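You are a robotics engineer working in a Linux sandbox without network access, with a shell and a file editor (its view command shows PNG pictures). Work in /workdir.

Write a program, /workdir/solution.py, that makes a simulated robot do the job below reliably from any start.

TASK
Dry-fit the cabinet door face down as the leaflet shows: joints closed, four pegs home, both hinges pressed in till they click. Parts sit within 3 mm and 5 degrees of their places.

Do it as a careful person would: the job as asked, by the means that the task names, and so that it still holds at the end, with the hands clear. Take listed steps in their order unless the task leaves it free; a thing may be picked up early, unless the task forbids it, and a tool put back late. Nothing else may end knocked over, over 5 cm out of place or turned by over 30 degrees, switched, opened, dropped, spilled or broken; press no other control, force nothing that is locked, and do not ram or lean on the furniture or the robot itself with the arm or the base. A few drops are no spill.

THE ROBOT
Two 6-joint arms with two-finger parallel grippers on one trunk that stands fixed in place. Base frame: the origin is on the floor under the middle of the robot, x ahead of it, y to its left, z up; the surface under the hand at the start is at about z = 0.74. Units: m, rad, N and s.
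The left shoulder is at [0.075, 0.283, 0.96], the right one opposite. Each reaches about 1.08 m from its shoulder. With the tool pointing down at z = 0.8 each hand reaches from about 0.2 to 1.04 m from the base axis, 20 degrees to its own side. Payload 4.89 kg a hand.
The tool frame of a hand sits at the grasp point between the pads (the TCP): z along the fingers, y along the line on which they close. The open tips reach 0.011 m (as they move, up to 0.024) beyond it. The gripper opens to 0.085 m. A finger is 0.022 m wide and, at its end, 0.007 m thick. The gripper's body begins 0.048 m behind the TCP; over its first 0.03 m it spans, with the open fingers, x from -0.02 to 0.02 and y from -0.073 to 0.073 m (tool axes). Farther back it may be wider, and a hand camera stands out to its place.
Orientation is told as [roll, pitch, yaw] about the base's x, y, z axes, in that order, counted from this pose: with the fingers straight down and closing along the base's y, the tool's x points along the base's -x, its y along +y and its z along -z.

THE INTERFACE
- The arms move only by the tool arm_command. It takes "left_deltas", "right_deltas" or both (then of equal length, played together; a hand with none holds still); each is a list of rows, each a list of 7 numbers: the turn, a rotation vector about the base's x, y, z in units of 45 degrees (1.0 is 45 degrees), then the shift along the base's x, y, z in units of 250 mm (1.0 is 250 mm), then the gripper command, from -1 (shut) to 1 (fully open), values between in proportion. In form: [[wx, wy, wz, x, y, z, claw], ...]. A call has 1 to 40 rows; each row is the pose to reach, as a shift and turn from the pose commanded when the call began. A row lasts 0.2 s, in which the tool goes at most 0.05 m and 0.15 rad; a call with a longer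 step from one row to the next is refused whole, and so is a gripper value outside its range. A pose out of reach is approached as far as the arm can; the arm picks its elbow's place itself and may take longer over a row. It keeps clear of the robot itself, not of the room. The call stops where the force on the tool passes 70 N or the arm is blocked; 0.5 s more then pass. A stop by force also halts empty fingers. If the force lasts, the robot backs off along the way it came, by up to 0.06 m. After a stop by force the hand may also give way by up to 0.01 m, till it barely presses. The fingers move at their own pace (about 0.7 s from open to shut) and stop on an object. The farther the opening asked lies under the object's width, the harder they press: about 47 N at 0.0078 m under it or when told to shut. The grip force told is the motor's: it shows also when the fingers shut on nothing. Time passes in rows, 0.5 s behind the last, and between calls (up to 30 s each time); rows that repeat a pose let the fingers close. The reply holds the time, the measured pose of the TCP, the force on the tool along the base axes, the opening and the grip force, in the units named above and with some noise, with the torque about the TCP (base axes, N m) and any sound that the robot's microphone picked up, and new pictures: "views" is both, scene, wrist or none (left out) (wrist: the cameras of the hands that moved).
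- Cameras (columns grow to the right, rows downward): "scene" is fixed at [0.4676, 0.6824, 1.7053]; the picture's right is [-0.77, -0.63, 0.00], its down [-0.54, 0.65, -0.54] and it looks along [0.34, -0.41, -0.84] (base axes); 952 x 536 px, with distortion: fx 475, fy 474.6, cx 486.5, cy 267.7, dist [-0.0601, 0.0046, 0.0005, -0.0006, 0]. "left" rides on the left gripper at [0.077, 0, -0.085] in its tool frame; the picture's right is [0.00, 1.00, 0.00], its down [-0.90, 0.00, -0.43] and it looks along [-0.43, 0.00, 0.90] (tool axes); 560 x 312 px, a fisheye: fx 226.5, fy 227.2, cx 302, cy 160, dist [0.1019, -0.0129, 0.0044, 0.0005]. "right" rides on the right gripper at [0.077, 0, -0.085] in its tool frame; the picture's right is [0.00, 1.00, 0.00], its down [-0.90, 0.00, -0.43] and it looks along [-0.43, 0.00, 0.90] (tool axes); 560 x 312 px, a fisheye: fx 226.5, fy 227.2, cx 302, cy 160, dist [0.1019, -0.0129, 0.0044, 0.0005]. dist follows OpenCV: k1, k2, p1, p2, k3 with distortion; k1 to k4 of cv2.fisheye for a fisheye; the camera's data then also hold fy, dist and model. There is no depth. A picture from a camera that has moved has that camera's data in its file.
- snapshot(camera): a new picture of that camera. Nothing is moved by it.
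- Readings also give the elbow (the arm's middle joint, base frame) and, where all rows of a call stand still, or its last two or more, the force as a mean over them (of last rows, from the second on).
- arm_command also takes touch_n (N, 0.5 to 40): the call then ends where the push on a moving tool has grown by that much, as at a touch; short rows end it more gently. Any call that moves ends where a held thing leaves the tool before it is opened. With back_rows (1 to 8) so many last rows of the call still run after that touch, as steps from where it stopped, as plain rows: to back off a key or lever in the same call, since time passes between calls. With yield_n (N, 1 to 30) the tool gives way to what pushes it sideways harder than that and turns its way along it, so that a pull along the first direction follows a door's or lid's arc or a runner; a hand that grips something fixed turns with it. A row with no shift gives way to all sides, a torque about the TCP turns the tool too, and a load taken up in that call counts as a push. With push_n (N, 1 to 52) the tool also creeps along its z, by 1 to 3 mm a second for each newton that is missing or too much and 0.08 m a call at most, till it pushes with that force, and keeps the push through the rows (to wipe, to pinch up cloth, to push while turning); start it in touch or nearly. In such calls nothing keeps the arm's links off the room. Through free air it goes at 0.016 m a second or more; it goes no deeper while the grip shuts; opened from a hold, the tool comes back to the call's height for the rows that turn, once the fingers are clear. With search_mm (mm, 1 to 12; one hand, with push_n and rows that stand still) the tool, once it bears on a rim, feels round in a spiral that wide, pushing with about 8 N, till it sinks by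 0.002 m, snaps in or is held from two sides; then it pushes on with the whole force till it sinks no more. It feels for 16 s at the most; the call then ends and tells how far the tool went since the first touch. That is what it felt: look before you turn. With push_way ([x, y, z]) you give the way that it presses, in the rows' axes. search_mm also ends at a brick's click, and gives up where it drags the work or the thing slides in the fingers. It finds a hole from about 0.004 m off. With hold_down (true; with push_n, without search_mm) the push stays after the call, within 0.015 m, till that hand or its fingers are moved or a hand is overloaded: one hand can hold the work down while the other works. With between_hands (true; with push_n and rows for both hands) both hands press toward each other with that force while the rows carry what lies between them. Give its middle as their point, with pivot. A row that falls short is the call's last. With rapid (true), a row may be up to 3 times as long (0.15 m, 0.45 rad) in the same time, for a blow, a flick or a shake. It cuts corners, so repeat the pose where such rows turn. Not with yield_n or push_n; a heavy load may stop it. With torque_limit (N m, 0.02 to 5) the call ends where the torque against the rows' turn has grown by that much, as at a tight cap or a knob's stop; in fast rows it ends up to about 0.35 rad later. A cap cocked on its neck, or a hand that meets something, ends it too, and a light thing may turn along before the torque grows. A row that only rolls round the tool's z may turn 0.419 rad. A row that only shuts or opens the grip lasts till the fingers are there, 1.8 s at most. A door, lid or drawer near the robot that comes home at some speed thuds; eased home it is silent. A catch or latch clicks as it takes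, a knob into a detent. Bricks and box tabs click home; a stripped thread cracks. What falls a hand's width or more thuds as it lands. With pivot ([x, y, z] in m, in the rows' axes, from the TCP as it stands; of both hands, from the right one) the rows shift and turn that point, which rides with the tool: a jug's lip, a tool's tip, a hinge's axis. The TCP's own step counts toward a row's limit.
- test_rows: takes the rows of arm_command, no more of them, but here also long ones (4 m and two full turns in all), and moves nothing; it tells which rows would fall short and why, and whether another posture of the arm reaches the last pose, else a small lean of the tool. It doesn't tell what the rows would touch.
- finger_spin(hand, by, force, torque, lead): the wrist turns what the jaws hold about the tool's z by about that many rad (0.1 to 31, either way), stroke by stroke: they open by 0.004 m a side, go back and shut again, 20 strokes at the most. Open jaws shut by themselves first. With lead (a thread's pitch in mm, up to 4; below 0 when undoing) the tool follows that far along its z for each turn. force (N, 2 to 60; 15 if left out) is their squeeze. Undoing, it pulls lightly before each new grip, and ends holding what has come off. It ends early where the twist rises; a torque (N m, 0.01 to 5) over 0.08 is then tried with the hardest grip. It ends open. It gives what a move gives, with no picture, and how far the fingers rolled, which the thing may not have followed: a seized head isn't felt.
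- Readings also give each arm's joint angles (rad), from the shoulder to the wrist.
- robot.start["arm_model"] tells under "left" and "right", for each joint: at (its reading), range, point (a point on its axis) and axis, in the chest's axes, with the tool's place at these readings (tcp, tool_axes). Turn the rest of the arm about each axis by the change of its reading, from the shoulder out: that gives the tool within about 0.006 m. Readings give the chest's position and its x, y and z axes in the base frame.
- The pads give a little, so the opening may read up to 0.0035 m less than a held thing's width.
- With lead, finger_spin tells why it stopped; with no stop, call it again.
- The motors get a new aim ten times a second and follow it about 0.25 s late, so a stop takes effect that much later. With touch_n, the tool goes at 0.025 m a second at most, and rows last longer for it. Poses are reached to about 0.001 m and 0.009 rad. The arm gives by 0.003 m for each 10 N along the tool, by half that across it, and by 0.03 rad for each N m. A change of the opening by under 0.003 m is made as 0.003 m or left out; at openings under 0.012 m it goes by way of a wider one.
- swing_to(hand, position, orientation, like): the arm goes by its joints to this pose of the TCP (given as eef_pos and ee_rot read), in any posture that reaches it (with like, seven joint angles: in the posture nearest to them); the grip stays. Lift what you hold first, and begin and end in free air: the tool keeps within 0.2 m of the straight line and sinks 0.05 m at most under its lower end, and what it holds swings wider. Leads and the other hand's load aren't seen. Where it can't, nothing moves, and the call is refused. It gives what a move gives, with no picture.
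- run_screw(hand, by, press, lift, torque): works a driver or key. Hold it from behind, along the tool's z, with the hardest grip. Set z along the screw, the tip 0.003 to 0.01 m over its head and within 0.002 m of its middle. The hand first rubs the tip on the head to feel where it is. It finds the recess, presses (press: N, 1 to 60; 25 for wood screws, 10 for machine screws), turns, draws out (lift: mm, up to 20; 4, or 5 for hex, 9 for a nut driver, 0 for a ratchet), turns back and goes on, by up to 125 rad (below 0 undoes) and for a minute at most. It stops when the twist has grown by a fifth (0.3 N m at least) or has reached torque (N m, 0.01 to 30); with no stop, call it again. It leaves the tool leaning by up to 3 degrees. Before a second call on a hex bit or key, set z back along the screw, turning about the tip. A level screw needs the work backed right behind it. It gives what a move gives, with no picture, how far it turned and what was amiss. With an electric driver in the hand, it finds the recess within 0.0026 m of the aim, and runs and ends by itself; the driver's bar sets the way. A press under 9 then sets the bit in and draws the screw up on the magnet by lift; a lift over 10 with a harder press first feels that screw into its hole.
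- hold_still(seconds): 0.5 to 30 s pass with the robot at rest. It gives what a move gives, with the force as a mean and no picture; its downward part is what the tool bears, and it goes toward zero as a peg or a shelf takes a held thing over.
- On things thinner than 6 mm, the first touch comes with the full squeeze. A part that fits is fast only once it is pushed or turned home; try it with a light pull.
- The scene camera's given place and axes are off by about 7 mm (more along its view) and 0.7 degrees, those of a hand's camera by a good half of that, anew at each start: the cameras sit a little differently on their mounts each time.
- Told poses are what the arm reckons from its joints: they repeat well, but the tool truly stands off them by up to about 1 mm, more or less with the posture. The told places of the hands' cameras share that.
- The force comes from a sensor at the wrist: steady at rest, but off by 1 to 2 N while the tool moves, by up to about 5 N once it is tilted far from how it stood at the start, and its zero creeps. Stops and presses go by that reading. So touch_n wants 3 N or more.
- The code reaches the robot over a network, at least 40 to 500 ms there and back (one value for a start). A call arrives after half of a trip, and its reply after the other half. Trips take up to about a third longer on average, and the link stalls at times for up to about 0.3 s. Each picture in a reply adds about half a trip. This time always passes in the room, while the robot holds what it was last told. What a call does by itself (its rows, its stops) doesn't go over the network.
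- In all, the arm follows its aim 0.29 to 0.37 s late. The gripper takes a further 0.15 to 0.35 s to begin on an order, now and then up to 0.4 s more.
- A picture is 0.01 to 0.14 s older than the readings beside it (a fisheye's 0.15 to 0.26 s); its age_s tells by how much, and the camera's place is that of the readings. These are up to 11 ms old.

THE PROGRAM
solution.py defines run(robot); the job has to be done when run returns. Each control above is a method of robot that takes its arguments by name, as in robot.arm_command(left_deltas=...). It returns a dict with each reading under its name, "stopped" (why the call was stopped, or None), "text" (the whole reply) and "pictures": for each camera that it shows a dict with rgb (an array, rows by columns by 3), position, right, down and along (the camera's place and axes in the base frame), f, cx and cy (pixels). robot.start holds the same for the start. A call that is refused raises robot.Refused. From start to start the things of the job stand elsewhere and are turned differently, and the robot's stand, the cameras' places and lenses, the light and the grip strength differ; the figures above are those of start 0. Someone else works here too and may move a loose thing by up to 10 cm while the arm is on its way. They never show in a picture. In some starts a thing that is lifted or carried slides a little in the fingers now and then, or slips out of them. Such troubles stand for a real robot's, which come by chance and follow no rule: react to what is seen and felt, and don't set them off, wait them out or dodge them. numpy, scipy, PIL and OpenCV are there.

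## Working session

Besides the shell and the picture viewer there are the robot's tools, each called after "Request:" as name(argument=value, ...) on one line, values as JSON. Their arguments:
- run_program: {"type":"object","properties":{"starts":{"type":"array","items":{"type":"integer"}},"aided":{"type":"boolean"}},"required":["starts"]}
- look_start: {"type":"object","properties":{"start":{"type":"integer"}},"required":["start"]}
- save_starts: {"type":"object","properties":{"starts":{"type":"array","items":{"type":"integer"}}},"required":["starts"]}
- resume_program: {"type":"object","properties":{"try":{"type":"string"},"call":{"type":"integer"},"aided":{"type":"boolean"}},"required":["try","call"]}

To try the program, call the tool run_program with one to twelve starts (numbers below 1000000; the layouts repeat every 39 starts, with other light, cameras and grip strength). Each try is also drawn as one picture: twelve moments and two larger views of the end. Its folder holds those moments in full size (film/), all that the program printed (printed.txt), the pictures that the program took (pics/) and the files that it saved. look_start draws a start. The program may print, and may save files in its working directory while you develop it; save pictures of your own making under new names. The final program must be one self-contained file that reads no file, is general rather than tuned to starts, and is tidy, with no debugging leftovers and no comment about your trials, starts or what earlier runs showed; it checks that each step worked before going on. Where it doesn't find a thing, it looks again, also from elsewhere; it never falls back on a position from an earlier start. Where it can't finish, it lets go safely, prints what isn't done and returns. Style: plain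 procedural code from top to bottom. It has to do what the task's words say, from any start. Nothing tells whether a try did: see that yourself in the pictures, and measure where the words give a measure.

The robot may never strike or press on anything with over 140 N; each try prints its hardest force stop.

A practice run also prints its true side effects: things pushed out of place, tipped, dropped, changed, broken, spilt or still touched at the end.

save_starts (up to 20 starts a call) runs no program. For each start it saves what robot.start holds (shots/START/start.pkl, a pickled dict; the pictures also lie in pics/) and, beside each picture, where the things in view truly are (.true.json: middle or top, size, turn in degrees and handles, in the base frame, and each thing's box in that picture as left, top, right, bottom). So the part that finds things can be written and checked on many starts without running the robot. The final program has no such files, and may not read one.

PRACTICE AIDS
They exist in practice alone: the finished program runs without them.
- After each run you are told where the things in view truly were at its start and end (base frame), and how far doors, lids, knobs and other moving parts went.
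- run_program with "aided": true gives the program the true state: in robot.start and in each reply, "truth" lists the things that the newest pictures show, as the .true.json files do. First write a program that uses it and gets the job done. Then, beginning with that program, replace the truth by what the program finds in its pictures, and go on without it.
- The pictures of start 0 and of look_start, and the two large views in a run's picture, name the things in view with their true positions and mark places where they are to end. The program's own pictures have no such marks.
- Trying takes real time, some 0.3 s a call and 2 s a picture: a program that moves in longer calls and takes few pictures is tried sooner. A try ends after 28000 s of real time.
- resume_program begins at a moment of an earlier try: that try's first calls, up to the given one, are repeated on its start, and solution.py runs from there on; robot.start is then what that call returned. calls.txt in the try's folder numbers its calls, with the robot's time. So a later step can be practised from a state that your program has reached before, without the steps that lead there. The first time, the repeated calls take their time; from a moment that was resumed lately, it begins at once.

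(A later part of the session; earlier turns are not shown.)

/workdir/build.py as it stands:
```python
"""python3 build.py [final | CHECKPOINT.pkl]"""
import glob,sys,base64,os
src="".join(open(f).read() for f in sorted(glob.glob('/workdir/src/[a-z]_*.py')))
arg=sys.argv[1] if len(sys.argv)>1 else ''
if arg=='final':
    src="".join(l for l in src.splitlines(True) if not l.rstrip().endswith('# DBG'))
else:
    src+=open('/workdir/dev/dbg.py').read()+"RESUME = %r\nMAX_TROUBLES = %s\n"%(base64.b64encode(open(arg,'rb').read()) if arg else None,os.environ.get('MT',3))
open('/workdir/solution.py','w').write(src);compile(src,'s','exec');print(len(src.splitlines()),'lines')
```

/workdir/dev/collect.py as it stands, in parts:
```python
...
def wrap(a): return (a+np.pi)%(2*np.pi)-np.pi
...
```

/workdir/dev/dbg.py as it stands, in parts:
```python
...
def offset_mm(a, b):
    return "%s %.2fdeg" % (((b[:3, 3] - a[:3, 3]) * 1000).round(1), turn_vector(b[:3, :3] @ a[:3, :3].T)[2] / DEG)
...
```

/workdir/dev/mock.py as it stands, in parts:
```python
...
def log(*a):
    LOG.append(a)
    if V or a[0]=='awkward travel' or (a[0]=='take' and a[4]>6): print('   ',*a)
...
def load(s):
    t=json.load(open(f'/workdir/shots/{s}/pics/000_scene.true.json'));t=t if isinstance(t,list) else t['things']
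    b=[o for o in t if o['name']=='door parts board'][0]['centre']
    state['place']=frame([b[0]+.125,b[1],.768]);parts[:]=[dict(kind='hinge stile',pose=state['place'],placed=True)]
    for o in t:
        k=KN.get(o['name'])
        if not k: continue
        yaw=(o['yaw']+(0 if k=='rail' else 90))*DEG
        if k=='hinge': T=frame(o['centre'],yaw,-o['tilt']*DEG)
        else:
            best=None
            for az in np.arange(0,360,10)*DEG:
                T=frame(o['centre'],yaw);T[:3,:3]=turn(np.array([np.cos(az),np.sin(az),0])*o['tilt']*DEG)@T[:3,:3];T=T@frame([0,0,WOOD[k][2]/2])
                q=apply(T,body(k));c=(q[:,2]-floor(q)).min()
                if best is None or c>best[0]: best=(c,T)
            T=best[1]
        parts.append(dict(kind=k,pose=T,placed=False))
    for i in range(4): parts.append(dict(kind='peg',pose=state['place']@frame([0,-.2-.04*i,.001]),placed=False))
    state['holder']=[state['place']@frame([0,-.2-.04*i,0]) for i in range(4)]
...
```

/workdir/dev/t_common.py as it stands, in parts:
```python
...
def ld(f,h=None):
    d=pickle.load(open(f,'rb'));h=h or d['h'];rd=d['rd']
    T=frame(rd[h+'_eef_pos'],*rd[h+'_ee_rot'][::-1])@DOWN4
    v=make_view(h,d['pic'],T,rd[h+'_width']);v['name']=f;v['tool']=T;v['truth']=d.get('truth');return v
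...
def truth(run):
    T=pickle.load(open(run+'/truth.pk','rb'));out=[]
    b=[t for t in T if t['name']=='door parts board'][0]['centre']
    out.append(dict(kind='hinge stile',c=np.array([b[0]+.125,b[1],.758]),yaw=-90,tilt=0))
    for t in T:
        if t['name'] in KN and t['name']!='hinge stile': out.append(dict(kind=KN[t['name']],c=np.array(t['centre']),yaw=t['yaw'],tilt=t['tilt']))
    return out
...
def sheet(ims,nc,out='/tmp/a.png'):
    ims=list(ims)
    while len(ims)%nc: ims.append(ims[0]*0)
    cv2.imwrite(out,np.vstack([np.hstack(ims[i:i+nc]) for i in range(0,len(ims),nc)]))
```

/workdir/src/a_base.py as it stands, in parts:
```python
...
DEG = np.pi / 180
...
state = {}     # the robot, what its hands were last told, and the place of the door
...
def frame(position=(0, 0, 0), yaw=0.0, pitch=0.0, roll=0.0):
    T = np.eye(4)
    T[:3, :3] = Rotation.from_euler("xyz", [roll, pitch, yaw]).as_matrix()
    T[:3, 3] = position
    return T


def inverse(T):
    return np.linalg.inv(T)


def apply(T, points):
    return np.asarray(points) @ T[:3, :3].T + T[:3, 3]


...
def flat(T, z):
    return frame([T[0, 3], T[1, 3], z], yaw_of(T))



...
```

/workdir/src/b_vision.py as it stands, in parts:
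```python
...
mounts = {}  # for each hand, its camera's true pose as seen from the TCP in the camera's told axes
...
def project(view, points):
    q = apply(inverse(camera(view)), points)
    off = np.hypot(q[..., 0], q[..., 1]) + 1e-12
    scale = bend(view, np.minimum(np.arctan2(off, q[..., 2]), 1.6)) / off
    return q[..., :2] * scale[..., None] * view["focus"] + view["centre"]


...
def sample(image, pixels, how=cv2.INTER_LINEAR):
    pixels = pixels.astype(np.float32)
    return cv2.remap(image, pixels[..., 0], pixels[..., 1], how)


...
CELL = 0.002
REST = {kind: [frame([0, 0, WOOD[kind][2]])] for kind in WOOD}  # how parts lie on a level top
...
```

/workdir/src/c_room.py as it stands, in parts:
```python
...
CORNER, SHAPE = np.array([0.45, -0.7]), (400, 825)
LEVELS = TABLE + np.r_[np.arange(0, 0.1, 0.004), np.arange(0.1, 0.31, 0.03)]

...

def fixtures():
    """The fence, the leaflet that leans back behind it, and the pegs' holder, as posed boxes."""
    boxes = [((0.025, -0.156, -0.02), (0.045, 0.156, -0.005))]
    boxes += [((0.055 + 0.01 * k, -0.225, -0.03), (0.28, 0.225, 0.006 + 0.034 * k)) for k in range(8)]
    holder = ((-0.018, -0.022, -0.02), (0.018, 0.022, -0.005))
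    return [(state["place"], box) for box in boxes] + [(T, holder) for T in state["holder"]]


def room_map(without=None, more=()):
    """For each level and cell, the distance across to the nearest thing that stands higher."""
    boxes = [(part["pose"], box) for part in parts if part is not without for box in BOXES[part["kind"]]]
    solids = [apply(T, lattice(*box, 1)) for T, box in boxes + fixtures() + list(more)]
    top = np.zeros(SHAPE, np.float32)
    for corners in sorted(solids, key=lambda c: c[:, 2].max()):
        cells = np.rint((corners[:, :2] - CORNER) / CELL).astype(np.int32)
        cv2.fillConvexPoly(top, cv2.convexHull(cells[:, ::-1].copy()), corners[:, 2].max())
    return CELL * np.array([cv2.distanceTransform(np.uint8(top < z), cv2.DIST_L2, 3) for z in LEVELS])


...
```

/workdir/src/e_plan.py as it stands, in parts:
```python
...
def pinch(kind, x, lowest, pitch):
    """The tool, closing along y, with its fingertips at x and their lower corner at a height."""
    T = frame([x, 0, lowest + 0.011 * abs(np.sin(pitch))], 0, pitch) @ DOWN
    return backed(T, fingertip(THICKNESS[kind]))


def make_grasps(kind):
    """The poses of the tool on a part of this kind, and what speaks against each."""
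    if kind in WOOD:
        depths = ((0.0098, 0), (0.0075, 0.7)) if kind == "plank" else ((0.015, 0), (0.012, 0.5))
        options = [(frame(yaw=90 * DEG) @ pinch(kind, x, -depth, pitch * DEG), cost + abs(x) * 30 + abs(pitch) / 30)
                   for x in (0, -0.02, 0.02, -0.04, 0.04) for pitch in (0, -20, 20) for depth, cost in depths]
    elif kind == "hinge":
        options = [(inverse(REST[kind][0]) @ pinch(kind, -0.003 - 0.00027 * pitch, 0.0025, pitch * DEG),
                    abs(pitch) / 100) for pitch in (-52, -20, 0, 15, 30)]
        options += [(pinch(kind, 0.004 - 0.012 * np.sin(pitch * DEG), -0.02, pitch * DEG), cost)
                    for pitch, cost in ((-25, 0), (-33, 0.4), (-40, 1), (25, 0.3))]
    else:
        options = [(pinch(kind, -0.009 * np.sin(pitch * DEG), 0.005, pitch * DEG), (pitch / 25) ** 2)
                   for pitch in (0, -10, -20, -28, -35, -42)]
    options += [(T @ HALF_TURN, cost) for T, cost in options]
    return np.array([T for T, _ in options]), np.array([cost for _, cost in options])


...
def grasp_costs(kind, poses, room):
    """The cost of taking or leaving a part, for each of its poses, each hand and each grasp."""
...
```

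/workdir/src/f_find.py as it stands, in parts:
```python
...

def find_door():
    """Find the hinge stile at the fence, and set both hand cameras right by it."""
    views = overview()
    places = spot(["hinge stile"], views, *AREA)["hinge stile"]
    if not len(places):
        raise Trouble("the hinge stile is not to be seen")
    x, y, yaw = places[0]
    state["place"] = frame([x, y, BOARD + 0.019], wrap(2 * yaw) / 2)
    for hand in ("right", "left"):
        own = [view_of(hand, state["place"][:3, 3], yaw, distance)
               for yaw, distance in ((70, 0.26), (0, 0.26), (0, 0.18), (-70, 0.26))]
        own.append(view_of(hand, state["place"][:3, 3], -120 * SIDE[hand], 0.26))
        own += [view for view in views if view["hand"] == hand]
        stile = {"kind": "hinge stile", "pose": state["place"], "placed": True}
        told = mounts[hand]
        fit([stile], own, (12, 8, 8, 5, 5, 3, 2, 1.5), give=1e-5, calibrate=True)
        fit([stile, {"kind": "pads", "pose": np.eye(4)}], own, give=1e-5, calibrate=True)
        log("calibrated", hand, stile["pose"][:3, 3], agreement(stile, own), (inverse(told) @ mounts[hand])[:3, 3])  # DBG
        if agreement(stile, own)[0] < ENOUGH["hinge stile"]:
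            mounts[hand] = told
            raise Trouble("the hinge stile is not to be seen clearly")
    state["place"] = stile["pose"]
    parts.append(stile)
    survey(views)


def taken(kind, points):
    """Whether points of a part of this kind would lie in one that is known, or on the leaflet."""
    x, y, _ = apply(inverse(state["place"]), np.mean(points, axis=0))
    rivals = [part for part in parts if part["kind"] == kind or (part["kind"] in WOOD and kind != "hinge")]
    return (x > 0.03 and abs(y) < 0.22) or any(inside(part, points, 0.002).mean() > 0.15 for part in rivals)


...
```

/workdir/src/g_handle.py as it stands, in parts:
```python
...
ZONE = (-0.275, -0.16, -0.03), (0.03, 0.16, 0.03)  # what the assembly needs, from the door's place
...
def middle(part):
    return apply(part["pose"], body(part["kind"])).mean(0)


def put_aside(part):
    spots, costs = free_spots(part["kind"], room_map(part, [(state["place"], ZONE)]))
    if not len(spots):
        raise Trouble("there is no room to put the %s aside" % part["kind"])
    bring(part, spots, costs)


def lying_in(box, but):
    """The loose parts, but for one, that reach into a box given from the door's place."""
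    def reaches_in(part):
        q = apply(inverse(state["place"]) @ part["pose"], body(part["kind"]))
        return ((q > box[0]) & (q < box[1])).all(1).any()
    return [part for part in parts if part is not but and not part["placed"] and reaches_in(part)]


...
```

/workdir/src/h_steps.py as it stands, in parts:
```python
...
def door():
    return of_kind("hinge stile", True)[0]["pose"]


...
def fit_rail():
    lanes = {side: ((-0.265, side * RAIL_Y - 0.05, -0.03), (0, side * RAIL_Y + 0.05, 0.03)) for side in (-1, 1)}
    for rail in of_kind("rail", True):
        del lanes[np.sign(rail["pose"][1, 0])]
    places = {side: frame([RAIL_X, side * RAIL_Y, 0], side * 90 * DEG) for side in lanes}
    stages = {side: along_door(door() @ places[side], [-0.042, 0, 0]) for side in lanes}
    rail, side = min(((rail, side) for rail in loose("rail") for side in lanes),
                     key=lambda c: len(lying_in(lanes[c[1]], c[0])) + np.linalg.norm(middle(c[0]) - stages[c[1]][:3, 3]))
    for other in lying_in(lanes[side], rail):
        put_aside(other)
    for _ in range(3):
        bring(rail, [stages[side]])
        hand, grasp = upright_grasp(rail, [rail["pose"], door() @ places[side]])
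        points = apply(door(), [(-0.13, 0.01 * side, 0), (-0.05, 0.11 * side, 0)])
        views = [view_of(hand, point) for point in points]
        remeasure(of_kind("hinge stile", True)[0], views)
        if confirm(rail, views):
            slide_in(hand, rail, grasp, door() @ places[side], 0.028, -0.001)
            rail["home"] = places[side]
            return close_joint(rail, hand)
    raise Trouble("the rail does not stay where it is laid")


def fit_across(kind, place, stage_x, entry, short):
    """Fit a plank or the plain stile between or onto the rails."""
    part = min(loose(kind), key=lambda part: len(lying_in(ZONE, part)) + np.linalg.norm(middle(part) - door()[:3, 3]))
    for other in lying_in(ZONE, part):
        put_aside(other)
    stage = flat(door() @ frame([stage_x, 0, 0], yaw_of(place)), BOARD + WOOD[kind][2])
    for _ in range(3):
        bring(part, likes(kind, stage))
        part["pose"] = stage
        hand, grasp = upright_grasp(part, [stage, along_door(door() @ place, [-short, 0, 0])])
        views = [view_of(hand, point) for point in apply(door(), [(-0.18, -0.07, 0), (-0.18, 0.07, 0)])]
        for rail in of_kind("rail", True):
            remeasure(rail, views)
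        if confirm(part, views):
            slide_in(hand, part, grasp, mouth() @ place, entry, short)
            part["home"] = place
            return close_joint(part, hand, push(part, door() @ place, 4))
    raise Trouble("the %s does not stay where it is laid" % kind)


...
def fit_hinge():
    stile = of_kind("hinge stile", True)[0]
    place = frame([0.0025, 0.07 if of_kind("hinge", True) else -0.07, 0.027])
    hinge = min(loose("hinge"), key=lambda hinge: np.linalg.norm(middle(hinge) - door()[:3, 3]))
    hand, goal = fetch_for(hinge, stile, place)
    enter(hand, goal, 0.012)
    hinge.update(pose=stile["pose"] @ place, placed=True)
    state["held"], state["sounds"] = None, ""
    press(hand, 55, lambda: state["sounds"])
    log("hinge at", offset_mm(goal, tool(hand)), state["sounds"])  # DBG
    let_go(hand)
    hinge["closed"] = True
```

```bash
cd /workdir; python3 - <<'E'
p='src/e_plan.py';s=open(p).read()
s=s.replace('''        options = [(inverse(REST[kind][0]) @ pinch(kind, -0.003 - 0.00027 * pitch, 0.0025, pitch * DEG),
                    abs(pitch) / 100) for pitch in (-52, -20, 0, 15, 30)]''','''        lying = ((-52, 0.003), (-20, 0.006), (0, 0.007), (0, 0.011), (15, 0.007), (30, 0.006))
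        options = [(inverse(REST[kind][0]) @ pinch(kind, -0.003 - 0.00027 * pitch, lowest, pitch * DEG),
                    abs(pitch) / 100 + 100 * max(0, lowest - 0.007)) for pitch, lowest in lying]''')
open(p,'w').write(s)
E
(python3 dev/mock.py $(seq 0 19) > /tmp/m0.txt 2>&1 &) ; timeout 570 python3 dev/mock.py $(seq 20 38) > /tmp/m1.txt 2>&1; sleep 5; cat /tmp/m0.txt /tmp/m1.txt | cut -c1-200
```

```text
0 takes 17 maxcost 5.4 calls 311 rows 2562 pics 70 cpu 24
1 takes 16 maxcost 3.6 calls 298 rows 2582 pics 68 cpu 22
2 takes 16 maxcost 5.9 calls 304 rows 2577 pics 68 cpu 23
3 takes 16 maxcost 5.5 calls 301 rows 2564 pics 68 cpu 23
4 takes 18 maxcost 5.4 calls 318 rows 2615 pics 72 cpu 28
5 takes 17 maxcost 5.5 calls 308 rows 2543 pics 70 cpu 24
    take hinge [0.934 0.393 0.757] yaw 17.0 lean 98.0 left cost 6.8 tool [0.93  0.392 0.778] [  0. -14.  17.] -> [0.647 0.503 0.782] [  0. -20.   0.] False
6 takes 17 maxcost 6.8 calls 314 rows 2649 pics 70 cpu 22
TROUBLE: there is no way to move the hinge
Not done: hinge
7 takes 11 maxcost 2.5 calls 240 rows 2065 pics 54 cpu 16
8 takes 18 maxcost 5.3 calls 324 rows 2751 pics 72 cpu 25
9 takes 16 maxcost 3.6 calls 299 rows 2555 pics 68 cpu 21
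10 takes 15 maxcost 3.6 calls 290 rows 2482 pics 66 cpu 19
11 takes 17 maxcost 5.8 calls 310 rows 2673 pics 70 cpu 25
12 takes 18 maxcost 5.4 calls 318 rows 2597 pics 72 cpu 27
13 takes 19 maxcost 5.8 calls 339 rows 2876 pics 74 cpu 25
14 takes 17 maxcost 5.7 calls 312 rows 2580 pics 70 cpu 24
15 takes 18 maxcost 5.4 calls 321 rows 2683 pics 72 cpu 26
16 takes 15 maxcost 3.6 calls 285 rows 2394 pics 66 cpu 21
17 takes 16 maxcost 3.7 calls 293 rows 2460 pics 68 cpu 23
    take hinge [0.964 0.58  0.756] yaw -100.0 lean 108.0 left cost 6.3 tool [0.964 0.58  0.777] [   0.   26. -100.] -> [0.654 0.451 0.782] [  0.  30. -60.] False
20 takes 17 maxcost 6.3 calls 309 rows 2596 pics 70 cpu 24
21 takes 17 maxcost 5.8 calls 309 rows 2603 pics 70 cpu 24
TROUBLE: there is no way to move the hinge
Not done: rail
22 takes 1 maxcost 0.5 calls 26 rows 194 pics 6 cpu 4
    take hinge [0.914 0.345 0.761] yaw 110.0 lean 104.0 left cost 7.8 tool [0.914 0.346 0.782] [  0.  30. 110.] -> [0.637 0.435 0.782] [  0.  30. -60.] False
23 takes 16 maxcost 7.8 calls 305 rows 2612 pics 68 cpu 22
    take hinge [0.943 0.608 0.757] yaw -87.0 lean 112.0 left cost 6.8 tool [0.943 0.61  0.778] [ -0.  22. -87.] -> [0.654 0.451 0.782] [  0.  30. -60.] False
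24 takes 17 maxcost 6.8 calls 313 rows 2642 pics 70 cpu 24
25 takes 19 maxcost 5.5 calls 335 rows 2801 pics 74 cpu 26
26 takes 17 maxcost 5.7 calls 316 rows 2753 pics 70 cpu 23
27 takes 17 maxcost 5.6 calls 308 rows 2560 pics 70 cpu 25
28 takes 17 maxcost 6.0 calls 307 rows 2599 pics 70 cpu 24
29 takes 15 maxcost 3.7 calls 286 rows 2381 pics 66 cpu 20
    take hinge [0.933 0.66  0.757] yaw -87.0 lean 112.0 left cost 6.6 tool [0.933 0.662 0.778] [ -0.  22. -87.] -> [0.637 0.57  0.782] [-0. 30. 60.] False
30 takes 17 maxcost 6.6 calls 306 rows 2562 pics 70 cpu 24
    take hinge [0.873 0.586 0.755] yaw 2.0 lean 107.0 left cost 6.3 tool [0.869 0.586 0.778] [ 0. -3.  2.] -> [0.651 0.502 0.784] [ 0.  0. 30.] False
31 takes 16 maxcost 6.3 calls 303 rows 2580 pics 67 cpu 23
32 takes 16 maxcost 5.7 calls 297 rows 2532 pics 68 cpu 23
TROUBLE: there is no way to move the hinge
Not done: hinge
33 takes 13 maxcost 2.5 calls 263 rows 2289 pics 58 cpu 21
34 takes 16 maxcost 5.3 calls 301 rows 2551 pics 68 cpu 21
35 takes 16 maxcost 3.6 calls 301 rows 2555 pics 68 cpu 21
36 takes 18 maxcost 5.9 calls 320 rows 2713 pics 72 cpu 25
    take hinge [0.94  0.391 0.759] yaw 41.0 lean 99.0 left cost 7.6 tool [0.935 0.386 0.774] [  0. -47.  41.] -> [0.639 0.444 0.792] [  0.  52. 150.] False
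37 takes 16 maxcost 7.6 calls 298 rows 2502 pics 68 cpu 24
38 takes 17 maxcost 5.7 calls 309 rows 2620 pics 70 cpu 23
```

```bash
cd /workdir; python3 - <<'E'
exec(open('/workdir/dev/t_common.py').read())
import json
for r in sorted(glob.glob('runs/007*')):
    T=pickle.load(open(r+'/truth.pk','rb'));b=np.array([t for t in T if t['name']=='door parts board'][0]['centre'])
    print(r,[((np.array(t['centre'])-b-[.125,0,0]).round(3),t['size'],t['yaw']) for t in T if 'leaflet' in t['name']])
for s in range(39):
    for f in glob.glob(f'shots/{s}/pics/*.true.json'):
        t=json.load(open(f));t=t if isinstance(t,list) else t['things']
        if 'scene' in f:
            b=np.array([o for o in t if o['name']=='door parts board'][0]['centre'])
            H=[((np.array(o['centre'])-b-[.125,0,0]).round(3)[:2],o['yaw']+90) for o in t if 'hinge'==o['name'][-5:]]
            H=[h for h in H if h[0][0]>-0.01 and h[0][1]<.33]
            if H: print(s,H)
E
tail -3 /tmp/m0.txt
```

```text
runs/007_start0 [(array([0.165, 0.   , 0.122]), [0.42, 0.193, 0.265], -90.0)]
runs/007_start10 [(array([0.169, 0.016, 0.122]), [0.42, 0.193, 0.265], -89.0)]
runs/007_start12 [(array([ 0.167, -0.046,  0.122]), [0.42, 0.193, 0.265], -90.0)]
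runs/007_start13 [(array([0.165, 0.   , 0.122]), [0.42, 0.193, 0.265], -90.0)]
runs/007_start21 [(array([0.167, 0.002, 0.122]), [0.42, 0.193, 0.265], -90.0)]
runs/007_start22 [(array([0.165, 0.   , 0.122]), [0.42, 0.193, 0.265], -90.0)]
runs/007_start24 [(array([0.164, 0.007, 0.122]), [0.42, 0.193, 0.265], -90.0)]
runs/007_start30 [(array([0.165, 0.   , 0.122]), [0.42, 0.193, 0.265], -90.0), (array([ 0.055, -0.465, -0.243]), [0.42, 0.193, 0.265], 0.0)]
runs/007_start33 [(array([0.165, 0.   , 0.122]), [0.42, 0.193, 0.265], -90.0)]
runs/007_start36 [(array([0.165, 0.   , 0.122]), [0.42, 0.193, 0.265], -90.0)]
runs/007_start38 [(array([0.165, 0.   , 0.122]), [0.42, 0.193, 0.265], -90.0)]
runs/007_start4 [(array([0.165, 0.   , 0.122]), [0.42, 0.193, 0.265], -90.0)]
1 [(array([0.005, 0.218]), -50.0)]
5 [(array([0.046, 0.277]), 140.0)]
6 [(array([0.034, 0.263]), 17.0)]
7 [(array([0.063, 0.292]), 265.0)]
10 [(array([0.001, 0.24 ]), 0.0)]
13 [(array([-0.002,  0.215]), 205.0)]
14 [(array([0.047, 0.31 ]), -35.0)]
21 [(array([0.005, 0.196]), 59.0)]
23 [(array([0.014, 0.215]), 110.0), (array([0.047, 0.327]), -46.0)]
25 [(array([0.034, 0.315]), 90.0)]
28 [(array([0.06 , 0.313]), 117.0)]
30 [(array([0.011, 0.324]), 200.0)]
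32 [(array([0.03 , 0.296]), 10.0)]
33 [(array([0.05 , 0.251]), 14.0)]
34 [(array([0.003, 0.199]), 13.0), (array([0.045, 0.288]), -83.0)]
37 [(array([0.04 , 0.261]), 41.0)]
15 takes 18 maxcost 5.4 calls 321 rows 2683 pics 72 cpu 26
16 takes 15 maxcost 3.6 calls 285 rows 2394 pics 66 cpu 21
17 takes 16 maxcost 3.7 calls 293 rows 2460 pics 68 cpu 23
```

Request:
look_start(start=7)

```text
clock: 0.0
left_eef_pos: [0.6849, 0.258, 1.0303]
left_ee_rot: [0.0, 0.0, 0.0]
left_contact_force: [0.0, 0.0, 0.0]
left_torque: [0.0, 0.0, 0.0]
left_width: 0.0851
left_finger_force: 0.1
left_joint angles: [0.044, 0.358, 0.0, 1.435, 1.791, 1.571, 0.045]
left_elbow: [0.2082, 0.406, 1.358]
right_eef_pos: [0.5114, -0.229, 1.0463]
right_ee_rot: [0.0, 0.0, -0.002]
right_contact_force: [0.0, 0.0, 0.0]
right_torque: [0.0, 0.0, 0.0]
right_width: 0.0851
right_finger_force: 0.2
right_joint angles: [0.124, -0.019, 0.0, 1.84, 1.819, 1.571, 0.124]
right_elbow: [0.0512, -0.4138, 1.3849]
chest position: [-0.0001, -0.0, 0.96]
chest axes: [[1.0, -0.0004, 0.0], [0.0004, 1.0, 0.0], [0.0, 0.0, 1.0]]
pictures: runs/008_start7/pics/000_scene.png, runs/008_start7/pics/000_right.png, runs/008_start7/pics/000_left.png
```

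View /workdir/runs/007_start30/film.png

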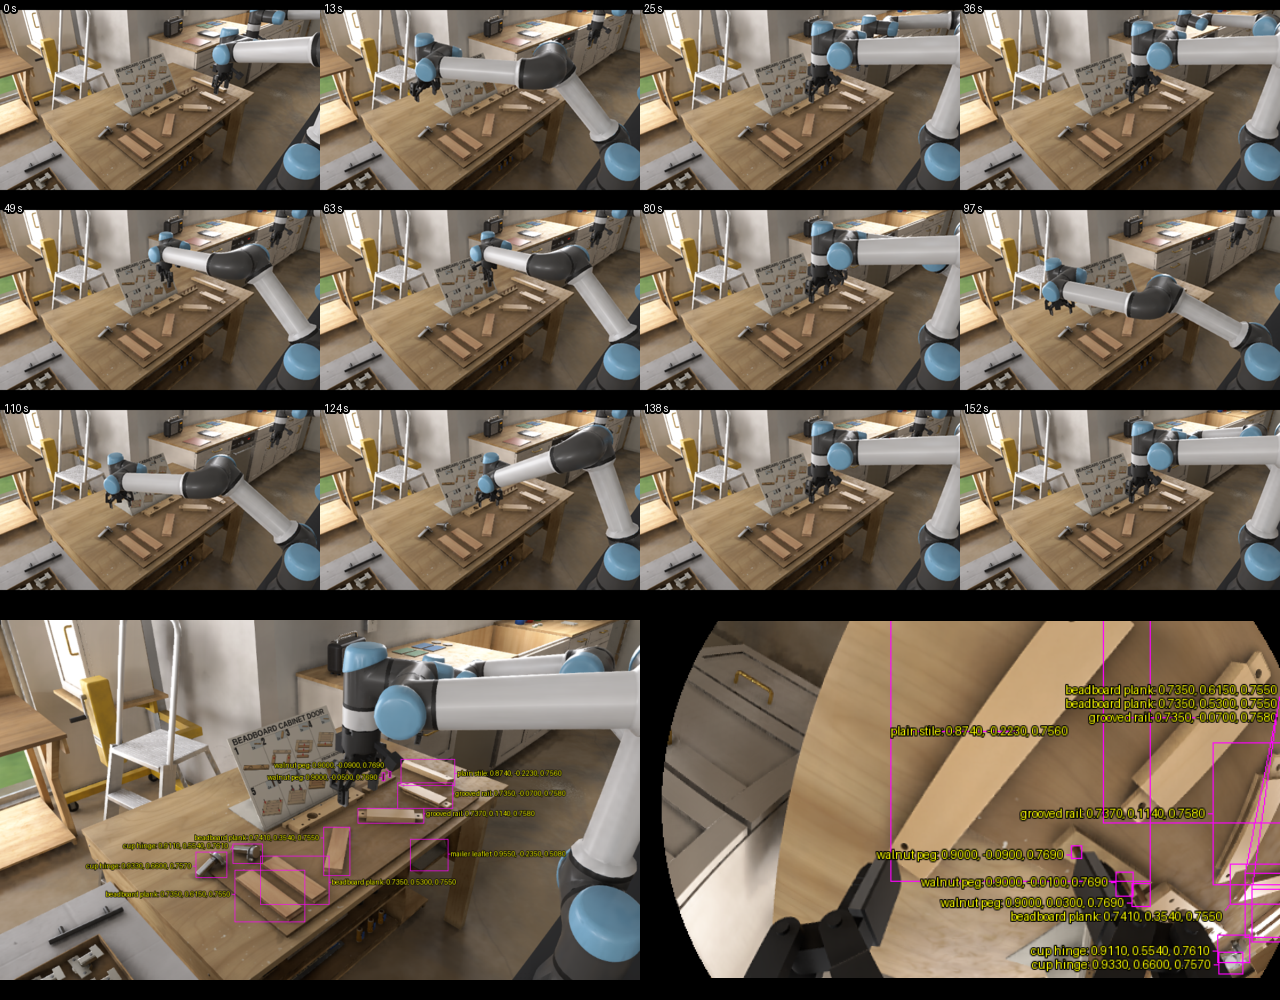

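```bash
cd /workdir; cat runs/007_start30/printed.txt | cut -c1-300| head; python3 - <<'E'
exec(open('/workdir/dev/t_common.py').read())
import os
for s in (30,12,10,24):
    print(s)
    for f in sorted(glob.glob(f'runs/007_start{s}/s[0-9]*.pkl'))+sorted(glob.glob(f'runs/007_start{s}/c_*.pkl'))+sorted(glob.glob(f'runs/007_start{s}/p*.pkl')):
        d=pickle.load(open(f,'rb'));L=[t['centre'] for t in d['truth'] or [] if 'leaflet' in t['name']]
        if L: print('  ',os.path.basename(f),L[0],end=';')
    print()
E
```

```text
30
   s00.pkl [1.065, 0.23, 0.873];   s04.pkl [1.065, 0.23, 0.873];   s05.pkl [1.065, 0.23, 0.873];   s11.pkl [1.065, 0.23, 0.873];   c_left0.pkl [1.065, 0.23, 0.873];   c_left1.pkl [1.065, 0.23, 0.873];   c_left2.pkl [1.065, 0.23, 0.873];   c_left3.pkl [1.065, 0.23, 0.873];   c_left4.pkl [1.065, 0.23, 0.873];   c_right0.pkl [1.065, 0.23, 0.873];   c_right1.pkl [1.065, 0.23, 0.873];   c_right2.pkl [1.065, 0.23, 0.873];   c_right3.pkl [1.065, 0.23, 0.873];   c_right4.pkl [1.065, 0.23, 0.873];   p0_hinge0.pkl [1.065, 0.23, 0.873];   p2_hinge0.pkl [1.065, 0.23, 0.873];   p2_hinge1.pkl [1.065, 0.23, 0.873];   p3_plank0.pkl [1.065, 0.23, 0.873];   p3_plank1.pkl [1.065, 0.23, 0.873];   p4_plank0.pkl [1.065, 0.23, 0.873];   p4_plank1.pkl [1.065, 0.23, 0.873];   p5_rail0.pkl [1.065, 0.23, 0.873];   p5_rail1.pkl [1.065, 0.23, 0.873];   p6_rail0.pkl [1.065, 0.23, 0.873];   p6_rail1.pkl [1.065, 0.23, 0.873];   p7_stile0.pkl [0.955, -0.235, 0.508];   p7_stile1.pkl [0.955, -0.235, 0.508];
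12
   s00.pkl [1.067, 0.134, 0.873];   s04.pkl [1.067, 0.134, 0.873];   s05.pkl [1.067, 0.134, 0.873];   s11.pkl [1.067, 0.134, 0.873];   c_left0.pkl [1.067, 0.134, 0.873];   c_left1.pkl [1.067, 0.134, 0.873];   c_left2.pkl [1.067, 0.134, 0.873];   c_left3.pkl [1.067, 0.134, 0.873];   c_left4.pkl [1.067, 0.134, 0.873];   c_right0.pkl [1.067, 0.134, 0.873];   c_right1.pkl [1.067, 0.134, 0.873];   c_right2.pkl [1.067, 0.134, 0.873];   c_right3.pkl [1.067, 0.134, 0.873];   c_right4.pkl [1.067, 0.134, 0.873];   p1_plank0.pkl [1.067, 0.134, 0.873];   p1_plank1.pkl [1.067, 0.134, 0.873];   p2_hinge0.pkl [1.067, 0.134, 0.873];   p3_plank0.pkl [1.067, 0.134, 0.873];   p3_plank1.pkl [1.067, 0.134, 0.873];   p4_hinge0.pkl [1.067, 0.134, 0.873];   p4_hinge1.pkl [1.067, 0.134, 0.873];   p5_rail0.pkl [1.067, 0.134, 0.873];   p5_rail1.pkl [1.067, 0.134, 0.873];   p6_rail0.pkl [1.067, 0.134, 0.873];   p6_rail1.pkl [1.067, 0.134, 0.873];
10
   s04.pkl [1.069, 0.096, 0.873];   s05.pkl [1.069, 0.096, 0.873];   s10.pkl [1.069, 0.096, 0.873];   s11.pkl [1.069, 0.096, 0.873];   c_left0.pkl [1.069, 0.096, 0.873];   c_left1.pkl [1.069, 0.096, 0.873];   c_left2.pkl [1.069, 0.096, 0.873];   c_left3.pkl [1.069, 0.096, 0.873];   c_left4.pkl [1.069, 0.096, 0.873];   c_right0.pkl [1.069, 0.096, 0.873];   c_right1.pkl [1.069, 0.096, 0.873];   c_right2.pkl [1.069, 0.096, 0.873];   c_right3.pkl [1.069, 0.096, 0.873];   c_right4.pkl [1.069, 0.096, 0.873];   p1_plank0.pkl [1.069, 0.096, 0.873];   p1_plank1.pkl [1.069, 0.096, 0.873];   p2_hinge0.pkl [1.069, 0.096, 0.873];   p2_hinge1.pkl [1.069, 0.096, 0.873];   p3_plank0.pkl [1.069, 0.096, 0.873];   p3_plank1.pkl [1.069, 0.096, 0.873];   p4_hinge0.pkl [1.069, 0.096, 0.873];   p4_hinge1.pkl [1.069, 0.096, 0.873];   p5_rail0.pkl [1.069, 0.096, 0.873];   p5_rail1.pkl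 [1.069, 0.096, 0.873];
24
   s00.pkl [1.064, 0.187, 0.873];   s04.pkl [1.064, 0.187, 0.873];   s05.pkl [1.064, 0.187, 0.873];   s11.pkl [1.064, 0.187, 0.873];   c_left0.pkl [1.064, 0.187, 0.873];   c_left1.pkl [1.064, 0.187, 0.873];   c_left2.pkl [1.064, 0.187, 0.873];   c_left3.pkl [1.064, 0.187, 0.873];   c_left4.pkl [1.064, 0.187, 0.873];   c_right0.pkl [1.064, 0.187, 0.873];   c_right1.pkl [1.064, 0.187, 0.873];   c_right2.pkl [1.064, 0.187, 0.873];   c_right3.pkl [1.064, 0.187, 0.873];   c_right4.pkl [1.064, 0.187, 0.873];   p0_hinge0.pkl [1.064, 0.187, 0.873];   p0_hinge1.pkl [1.064, 0.187, 0.873];   p2_plank0.pkl [1.064, 0.187, 0.873];   p2_plank1.pkl [1.064, 0.187, 0.873];   p3_plank0.pkl [1.064, 0.187, 0.873];   p3_plank1.pkl [1.064, 0.187, 0.873];   p4_hinge0.pkl [1.064, 0.187, 0.873];   p4_hinge1.pkl [1.064, 0.187, 0.873];   p5_rail0.pkl [1.064, 0.187, 0.873];   p5_rail1.pkl [1.064, 0.187, 0.873];   p6_rail0.pkl [1.064, 0.187, 0.873];   p6_rail1.pkl [1.064, 0.187, 0.873];
```

```bash
cd /workdir; python3 - <<'E'
exec(open('/workdir/dev/t_common.py').read())
idn=pickle.load(open('/tmp/id3.pk','rb'))
ims=[]
for s,fs in((33,('s04','s05','c_left1')),(12,('s04','s11','c_left0'))):
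    mounts.update(idn[s][0]);d=idn[s][1][0]['pose']
    for f in fs:
        v=ld(f'runs/007_start{s}/{f}.pkl');im=cv2.resize(v['image'][:,:,::-1].clip(0,255).astype(np.uint8),None,fx=1.5,fy=1.5)
        dy=-.046*(s==12)
        for sy in(-.21,.21):
            P=np.linspace([.0685,sy+dy,-.028],[.16,sy+dy,.237],20)
            for u in project(v,apply(d,P)): cv2.circle(im,tuple((u*1.5).astype(int)),1,(0,0,255),-1)
        ims.append(im)
sheet(ims,2)
E
```

```text
(no output)
```

View /tmp/a.png

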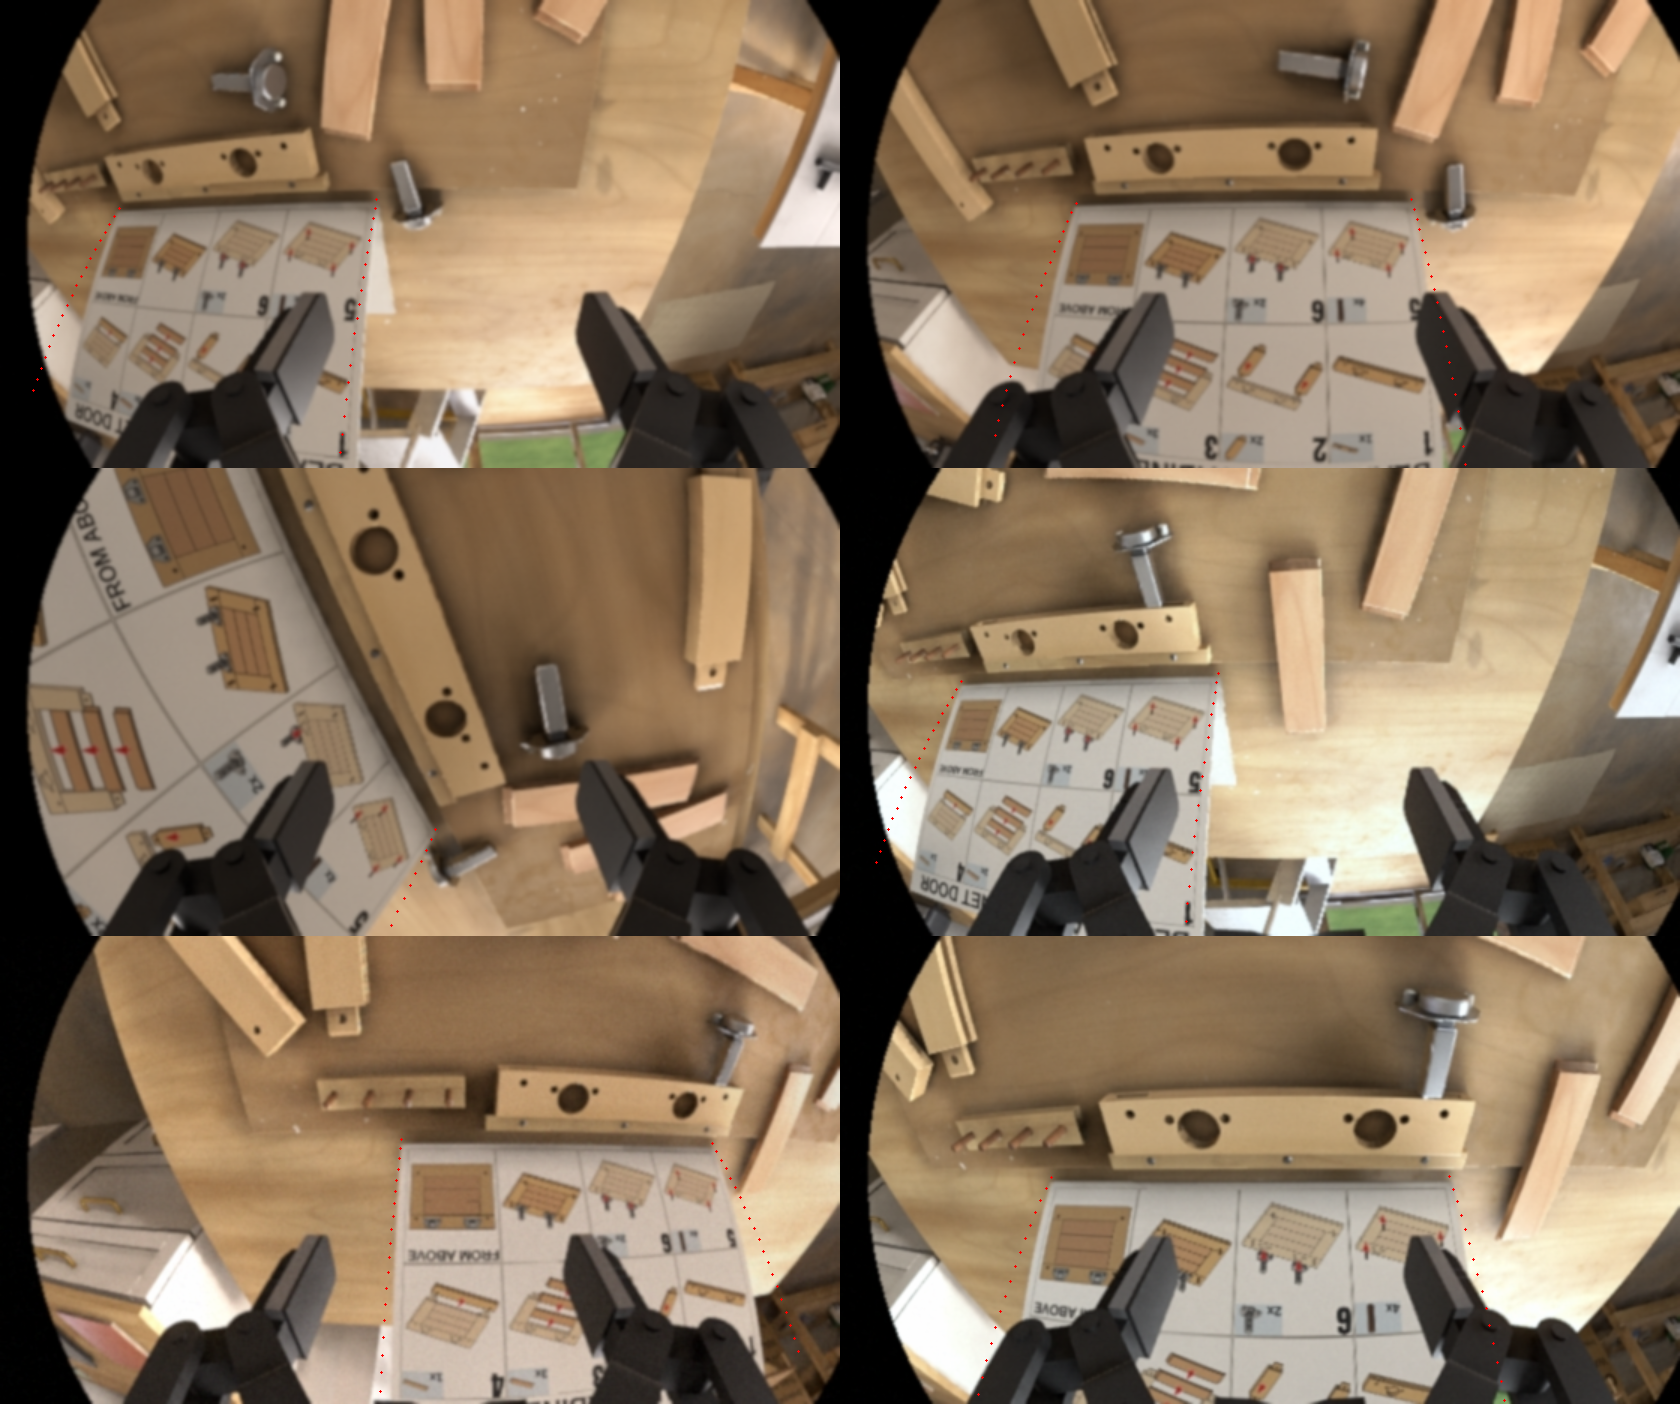

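```bash
cd /workdir; python3 - <<'E'
p='src/c_room.py';s=open(p).read()
a=s.index('def fixtures');b=s.index('def room_map')
s=s[:a]+'''def fixtures():
    """The fence, the leaflet that leans back behind it, and the pegs' holder, as posed boxes."""
    fence = (0.025, -0.156, -0.02), (0.045, 0.156, -0.005)
    steps = [((0.064 + 0.008 * k, -0.212, -0.03), (0.27, 0.212, -0.012 + 0.0165 * k)) for k in range(17)]
    holder = (-0.018, -0.022, -0.02), (0.018, 0.022, -0.005)
    return ([(state["place"], fence)] + [(state["leaflet"], box) for box in steps]
            + [(T, holder) for T in state["holder"]])


'''+s[b:]
s=s.replace("np.arange(0.1, 0.31, 0.03)","np.arange(0.1, 0.31, 0.015)")
open(p,'w').write(s)
p='src/f_find.py';s=open(p).read()
s=s.replace('''def find_door():''','''def find_leaflet(views):
    """Where the white sheet stands behind the fence."""
    y, up = np.meshgrid(np.arange(-0.35, 0.35, CELL), np.linspace(0.01, 0.07, 7))
    points = apply(state["place"], np.dstack([0.069 + up / 2, y, up - 0.028]))
    white = []
    for view in views:
        pixels = project(view, points)
        rgb = sample(view["image"], pixels) + 8
        white.append(np.where(sample(view["room"], pixels) > 3, rgb[..., 2] / rgb[..., 0], 0.7))
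    sums = np.convolve(np.mean(white, axis=(0, 1)), np.ones(round(0.42 / CELL)), "same")
    return state["place"] @ frame(y[0, sums.argmax()] * Y)


def find_door():''')
s=s.replace('''wrap(2 * yaw) / 2)
''','''wrap(2 * yaw) / 2)
    state["leaflet"] = find_leaflet(views)
''')
s=s.replace('''    state["place"] = stile["pose"]
''','''    state["place"] = stile["pose"]
    state["leaflet"] = find_leaflet(views)
    log("leaflet", offset_mm(state["place"], state["leaflet"]))  # DBG
''')
s=s.replace('''    x, y, _ = apply(inverse(state["place"]), np.mean(points, axis=0))''','''    x, y, _ = apply(inverse(state["leaflet"]), np.mean(points, axis=0))''').replace("(x > 0.03 and abs(y) < 0.22)","(x > 0.055 and abs(y) < 0.215)")
open(p,'w').write(s)
p='src/g_handle.py';s=open(p).read()
s=s.replace('''def lying_in(box, but):''','''def clear(box, but):
    """Put aside what lies in a box, the part that is easiest to get at first."""
    while lying_in(box, but):
        put_aside(min(lying_in(box, but), key=lambda part: awkwardness(part)))


def awkwardness(part):
    return grasp_costs(part["kind"], [part["pose"]], room_map(part)).min()


def lying_in(box, but):''').replace("key=lambda part: awkwardness(part)","key=awkwardness")
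open(p,'w').write(s)
p='src/h_steps.py';s=open(p).read()
s=s.replace('''    for other in lying_in(lanes[side], rail):
        put_aside(other)
''','''    clear(lanes[side], rail)
''').replace('''    for other in lying_in(ZONE, part):
        put_aside(other)
''','''    clear(ZONE, part)
''').replace('''key=lambda hinge: np.linalg.norm(middle(hinge) - door()[:3, 3]))''','''key=awkwardness)''')
open(p,'w').write(s)
p='dev/mock.py';s=open(p).read()
s=s.replace("    for o in t:\n","    state['leaflet']=state['place']\n    for o in t:\n")
open(p,'w').write(s)
E
python3 - <<'E'
exec(open('/workdir/dev/t_common.py').read())
idn=pickle.load(open('/tmp/id3.pk','rb'))
for s in idn:
    mounts.update(idn[s][0]);state['place']=flat(idn[s][1][0]['pose'],.768)
    vs=[ld(f) for f in sorted(glob.glob(f'runs/007_start{s}/s[0-9]*.pkl'))]
    print(s,(find_leaflet(vs)-state['place'])[1,3].round(3),end='; ')
E
python3 dev/mock.py 7 22 33 18 19 | cut -c1-200
```

```text
0 0.104; 4 0.1; 10 0.076; 12 0.056; 13 0.1; 21 0.106; 24 0.108; 30 0.1; 36 0.102; 38 0.096; 22 0.1; 33 0.102;     take hinge [0.963 0.422 0.756] yaw -95.0 lean 107.0 left cost 7.0 tool [0.963 0.424 0.777] [  0.  12. -95.] -> [0.653 0.418 0.782] [ 0. 15.  0.] False
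7 takes 17 maxcost 7.0 calls 314 rows 2694 pics 70 cpu 31
22 takes 16 maxcost 5.0 calls 299 rows 2563 pics 68 cpu 25
33 takes 18 maxcost 5.5 calls 327 rows 2796 pics 72 cpu 33
18 takes 17 maxcost 5.3 calls 310 rows 2627 pics 70 cpu 28
19 takes 18 maxcost 5.1 calls 326 rows 2756 pics 72 cpu 30
```

```bash
cd /workdir; python3 - <<'E'
exec(open('/workdir/dev/t_common.py').read())
idn=pickle.load(open('/tmp/id3.pk','rb'))
for s in (0,10):
    mounts.update(idn[s][0]);state['place']=flat(idn[s][1][0]['pose'],.768)
    vs=[ld(f) for f in sorted(glob.glob(f'runs/007_start{s}/s[0-9]*.pkl'))]
    y, up = np.meshgrid(np.arange(-0.35, 0.35, .03), np.linspace(0.01, 0.07, 7))
    points = apply(state["place"], np.dstack([0.069 + up / 2, y, up - 0.028]))
    for view in vs[::2]:
        pixels = project(view, points);rgb = sample(view["image"], pixels) + 8
        print(np.where(sample(view["room"], pixels) > 3, rgb[..., 2] / rgb[..., 0], 0).mean(0).round(2))
E
```

```text
[0.   0.   0.   0.   0.   0.   0.29 0.65 0.66 0.75 0.71 0.75 0.82 0.75 0.75 0.84 0.75 0.56 0.   0.   0.   0.   0.   0.  ]
[0.64 0.63 0.62 0.61 0.62 0.83 0.67 0.66 0.7  0.78 0.72 0.   0.   0.   0.   0.   0.   0.   0.   0.   0.   0.   0.61 0.73]
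[0.61 0.62 0.6  0.59 0.6  0.85 0.66 0.65 0.68 0.76 0.72 0.76 0.84 0.77 0.76 0.84 0.75 0.76 0.82 0.74 0.73 0.73 0.75 0.74]
[0.51 0.6  0.6  0.62 0.63 0.83 0.63 0.63 0.65 0.73 0.55 0.   0.   0.   0.   0.   0.   0.   0.   0.   0.   0.   0.71 0.7 ]
[0.   0.   0.   0.   0.   0.   0.   0.   0.67 0.75 0.7  0.74 0.82 0.73 0.74 0.81 0.75 0.55 0.12 0.   0.   0.   0.   0.  ]
[0.62 0.63 0.65 0.66 0.79 0.85 0.64 0.63 0.65 0.74 0.7  0.74 0.82 0.73 0.74 0.83 0.75 0.74 0.68 0.32 0.   0.   0.   0.  ]
[0.09 0.09 0.09 0.   0.   0.   0.   0.   0.   0.   0.59 0.78 0.87 0.78 0.79 0.83 0.83 0.8  0.81 0.89 0.8  0.69 0.   0.  ]
[0.09 0.26 0.44 0.52 0.61 0.61 0.81 0.69 0.69 0.82 0.76 0.76 0.83 0.82 0.79 0.13 0.12 0.   0.   0.   0.   0.   0.   0.  ]
[0.61 0.6  0.6  0.6  0.61 0.6  0.82 0.69 0.7  0.84 0.76 0.77 0.83 0.81 0.78 0.82 0.84 0.79 0.8  0.89 0.67 0.64 0.65 0.66]
[0.   0.   0.   0.52 0.6  0.61 0.69 0.69 0.69 0.87 0.73 0.76 0.87 0.76 0.67 0.   0.   0.   0.   0.   0.   0.   0.   0.  ]
[0.6  0.   0.   0.   0.   0.   0.   0.   0.   0.   0.12 0.12 0.87 0.78 0.77 0.84 0.82 0.78 0.8  0.84 0.71 0.3  0.   0.  ]
[0.6  0.61 0.62 0.62 0.63 0.83 0.68 0.69 0.68 0.85 0.74 0.78 0.86 0.76 0.77 0.83 0.82 0.78 0.8  0.84 0.7  0.7  0.4  0.  ]
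```

```bash
cd /workdir; python3 - <<'E'
p='src/f_find.py';s=open(p).read()
a=s.index('def find_leaflet');b=s.index('def find_door')
s=s[:a]+'''def find_leaflet(views):
    """Where the sheet stands behind the fence, by its white margins."""
    y, up = np.meshgrid(np.arange(-0.12, 0.12, CELL), np.linspace(0.006, 0.06, 7))
    score = 0
    for view in views:
        for side in (-1, 1):
            white = []
            for out in (0.205, 0.215):
                pixels = project(view, apply(state["place"], np.dstack([0.069 + up / 2, y + side * out, up - 0.028])))
                rgb = sample(view["image"], pixels) + 8
                white.append(np.where(sample(view["room"], pixels) > 3, rgb[..., 2] / rgb[..., 0], np.nan))
            score = score + np.nan_to_num(np.clip(white[0] - white[1], -0.15, 0.15)).sum(0)
    return state["place"] @ frame(y[0, np.convolve(score, np.ones(5), "same").argmax()] * Y)


'''+s[b:]
open(p,'w').write(s)
E
python3 - <<'E'
exec(open('/workdir/dev/t_common.py').read())
idn=pickle.load(open('/tmp/id3.pk','rb'))
for s in idn:
    mounts.update(idn[s][0]);state['place']=flat(idn[s][1][0]['pose'],.768)
    vs=[ld(f) for f in sorted(glob.glob(f'runs/007_start{s}/s[0-9]*.pkl'))]
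    print(s,(find_leaflet(vs)-state['place'])[1,3].round(3),end='; ')
E
MT=2 python3 build.py
```

```text
0 0.0; 4 -0.002; 10 0.018; 12 -0.046; 13 -0.002; 21 0.002; 24 0.008; 30 -0.002; 36 -0.002; 38 0.0; 22 0.0; 33 0.0; 1386 lines
```

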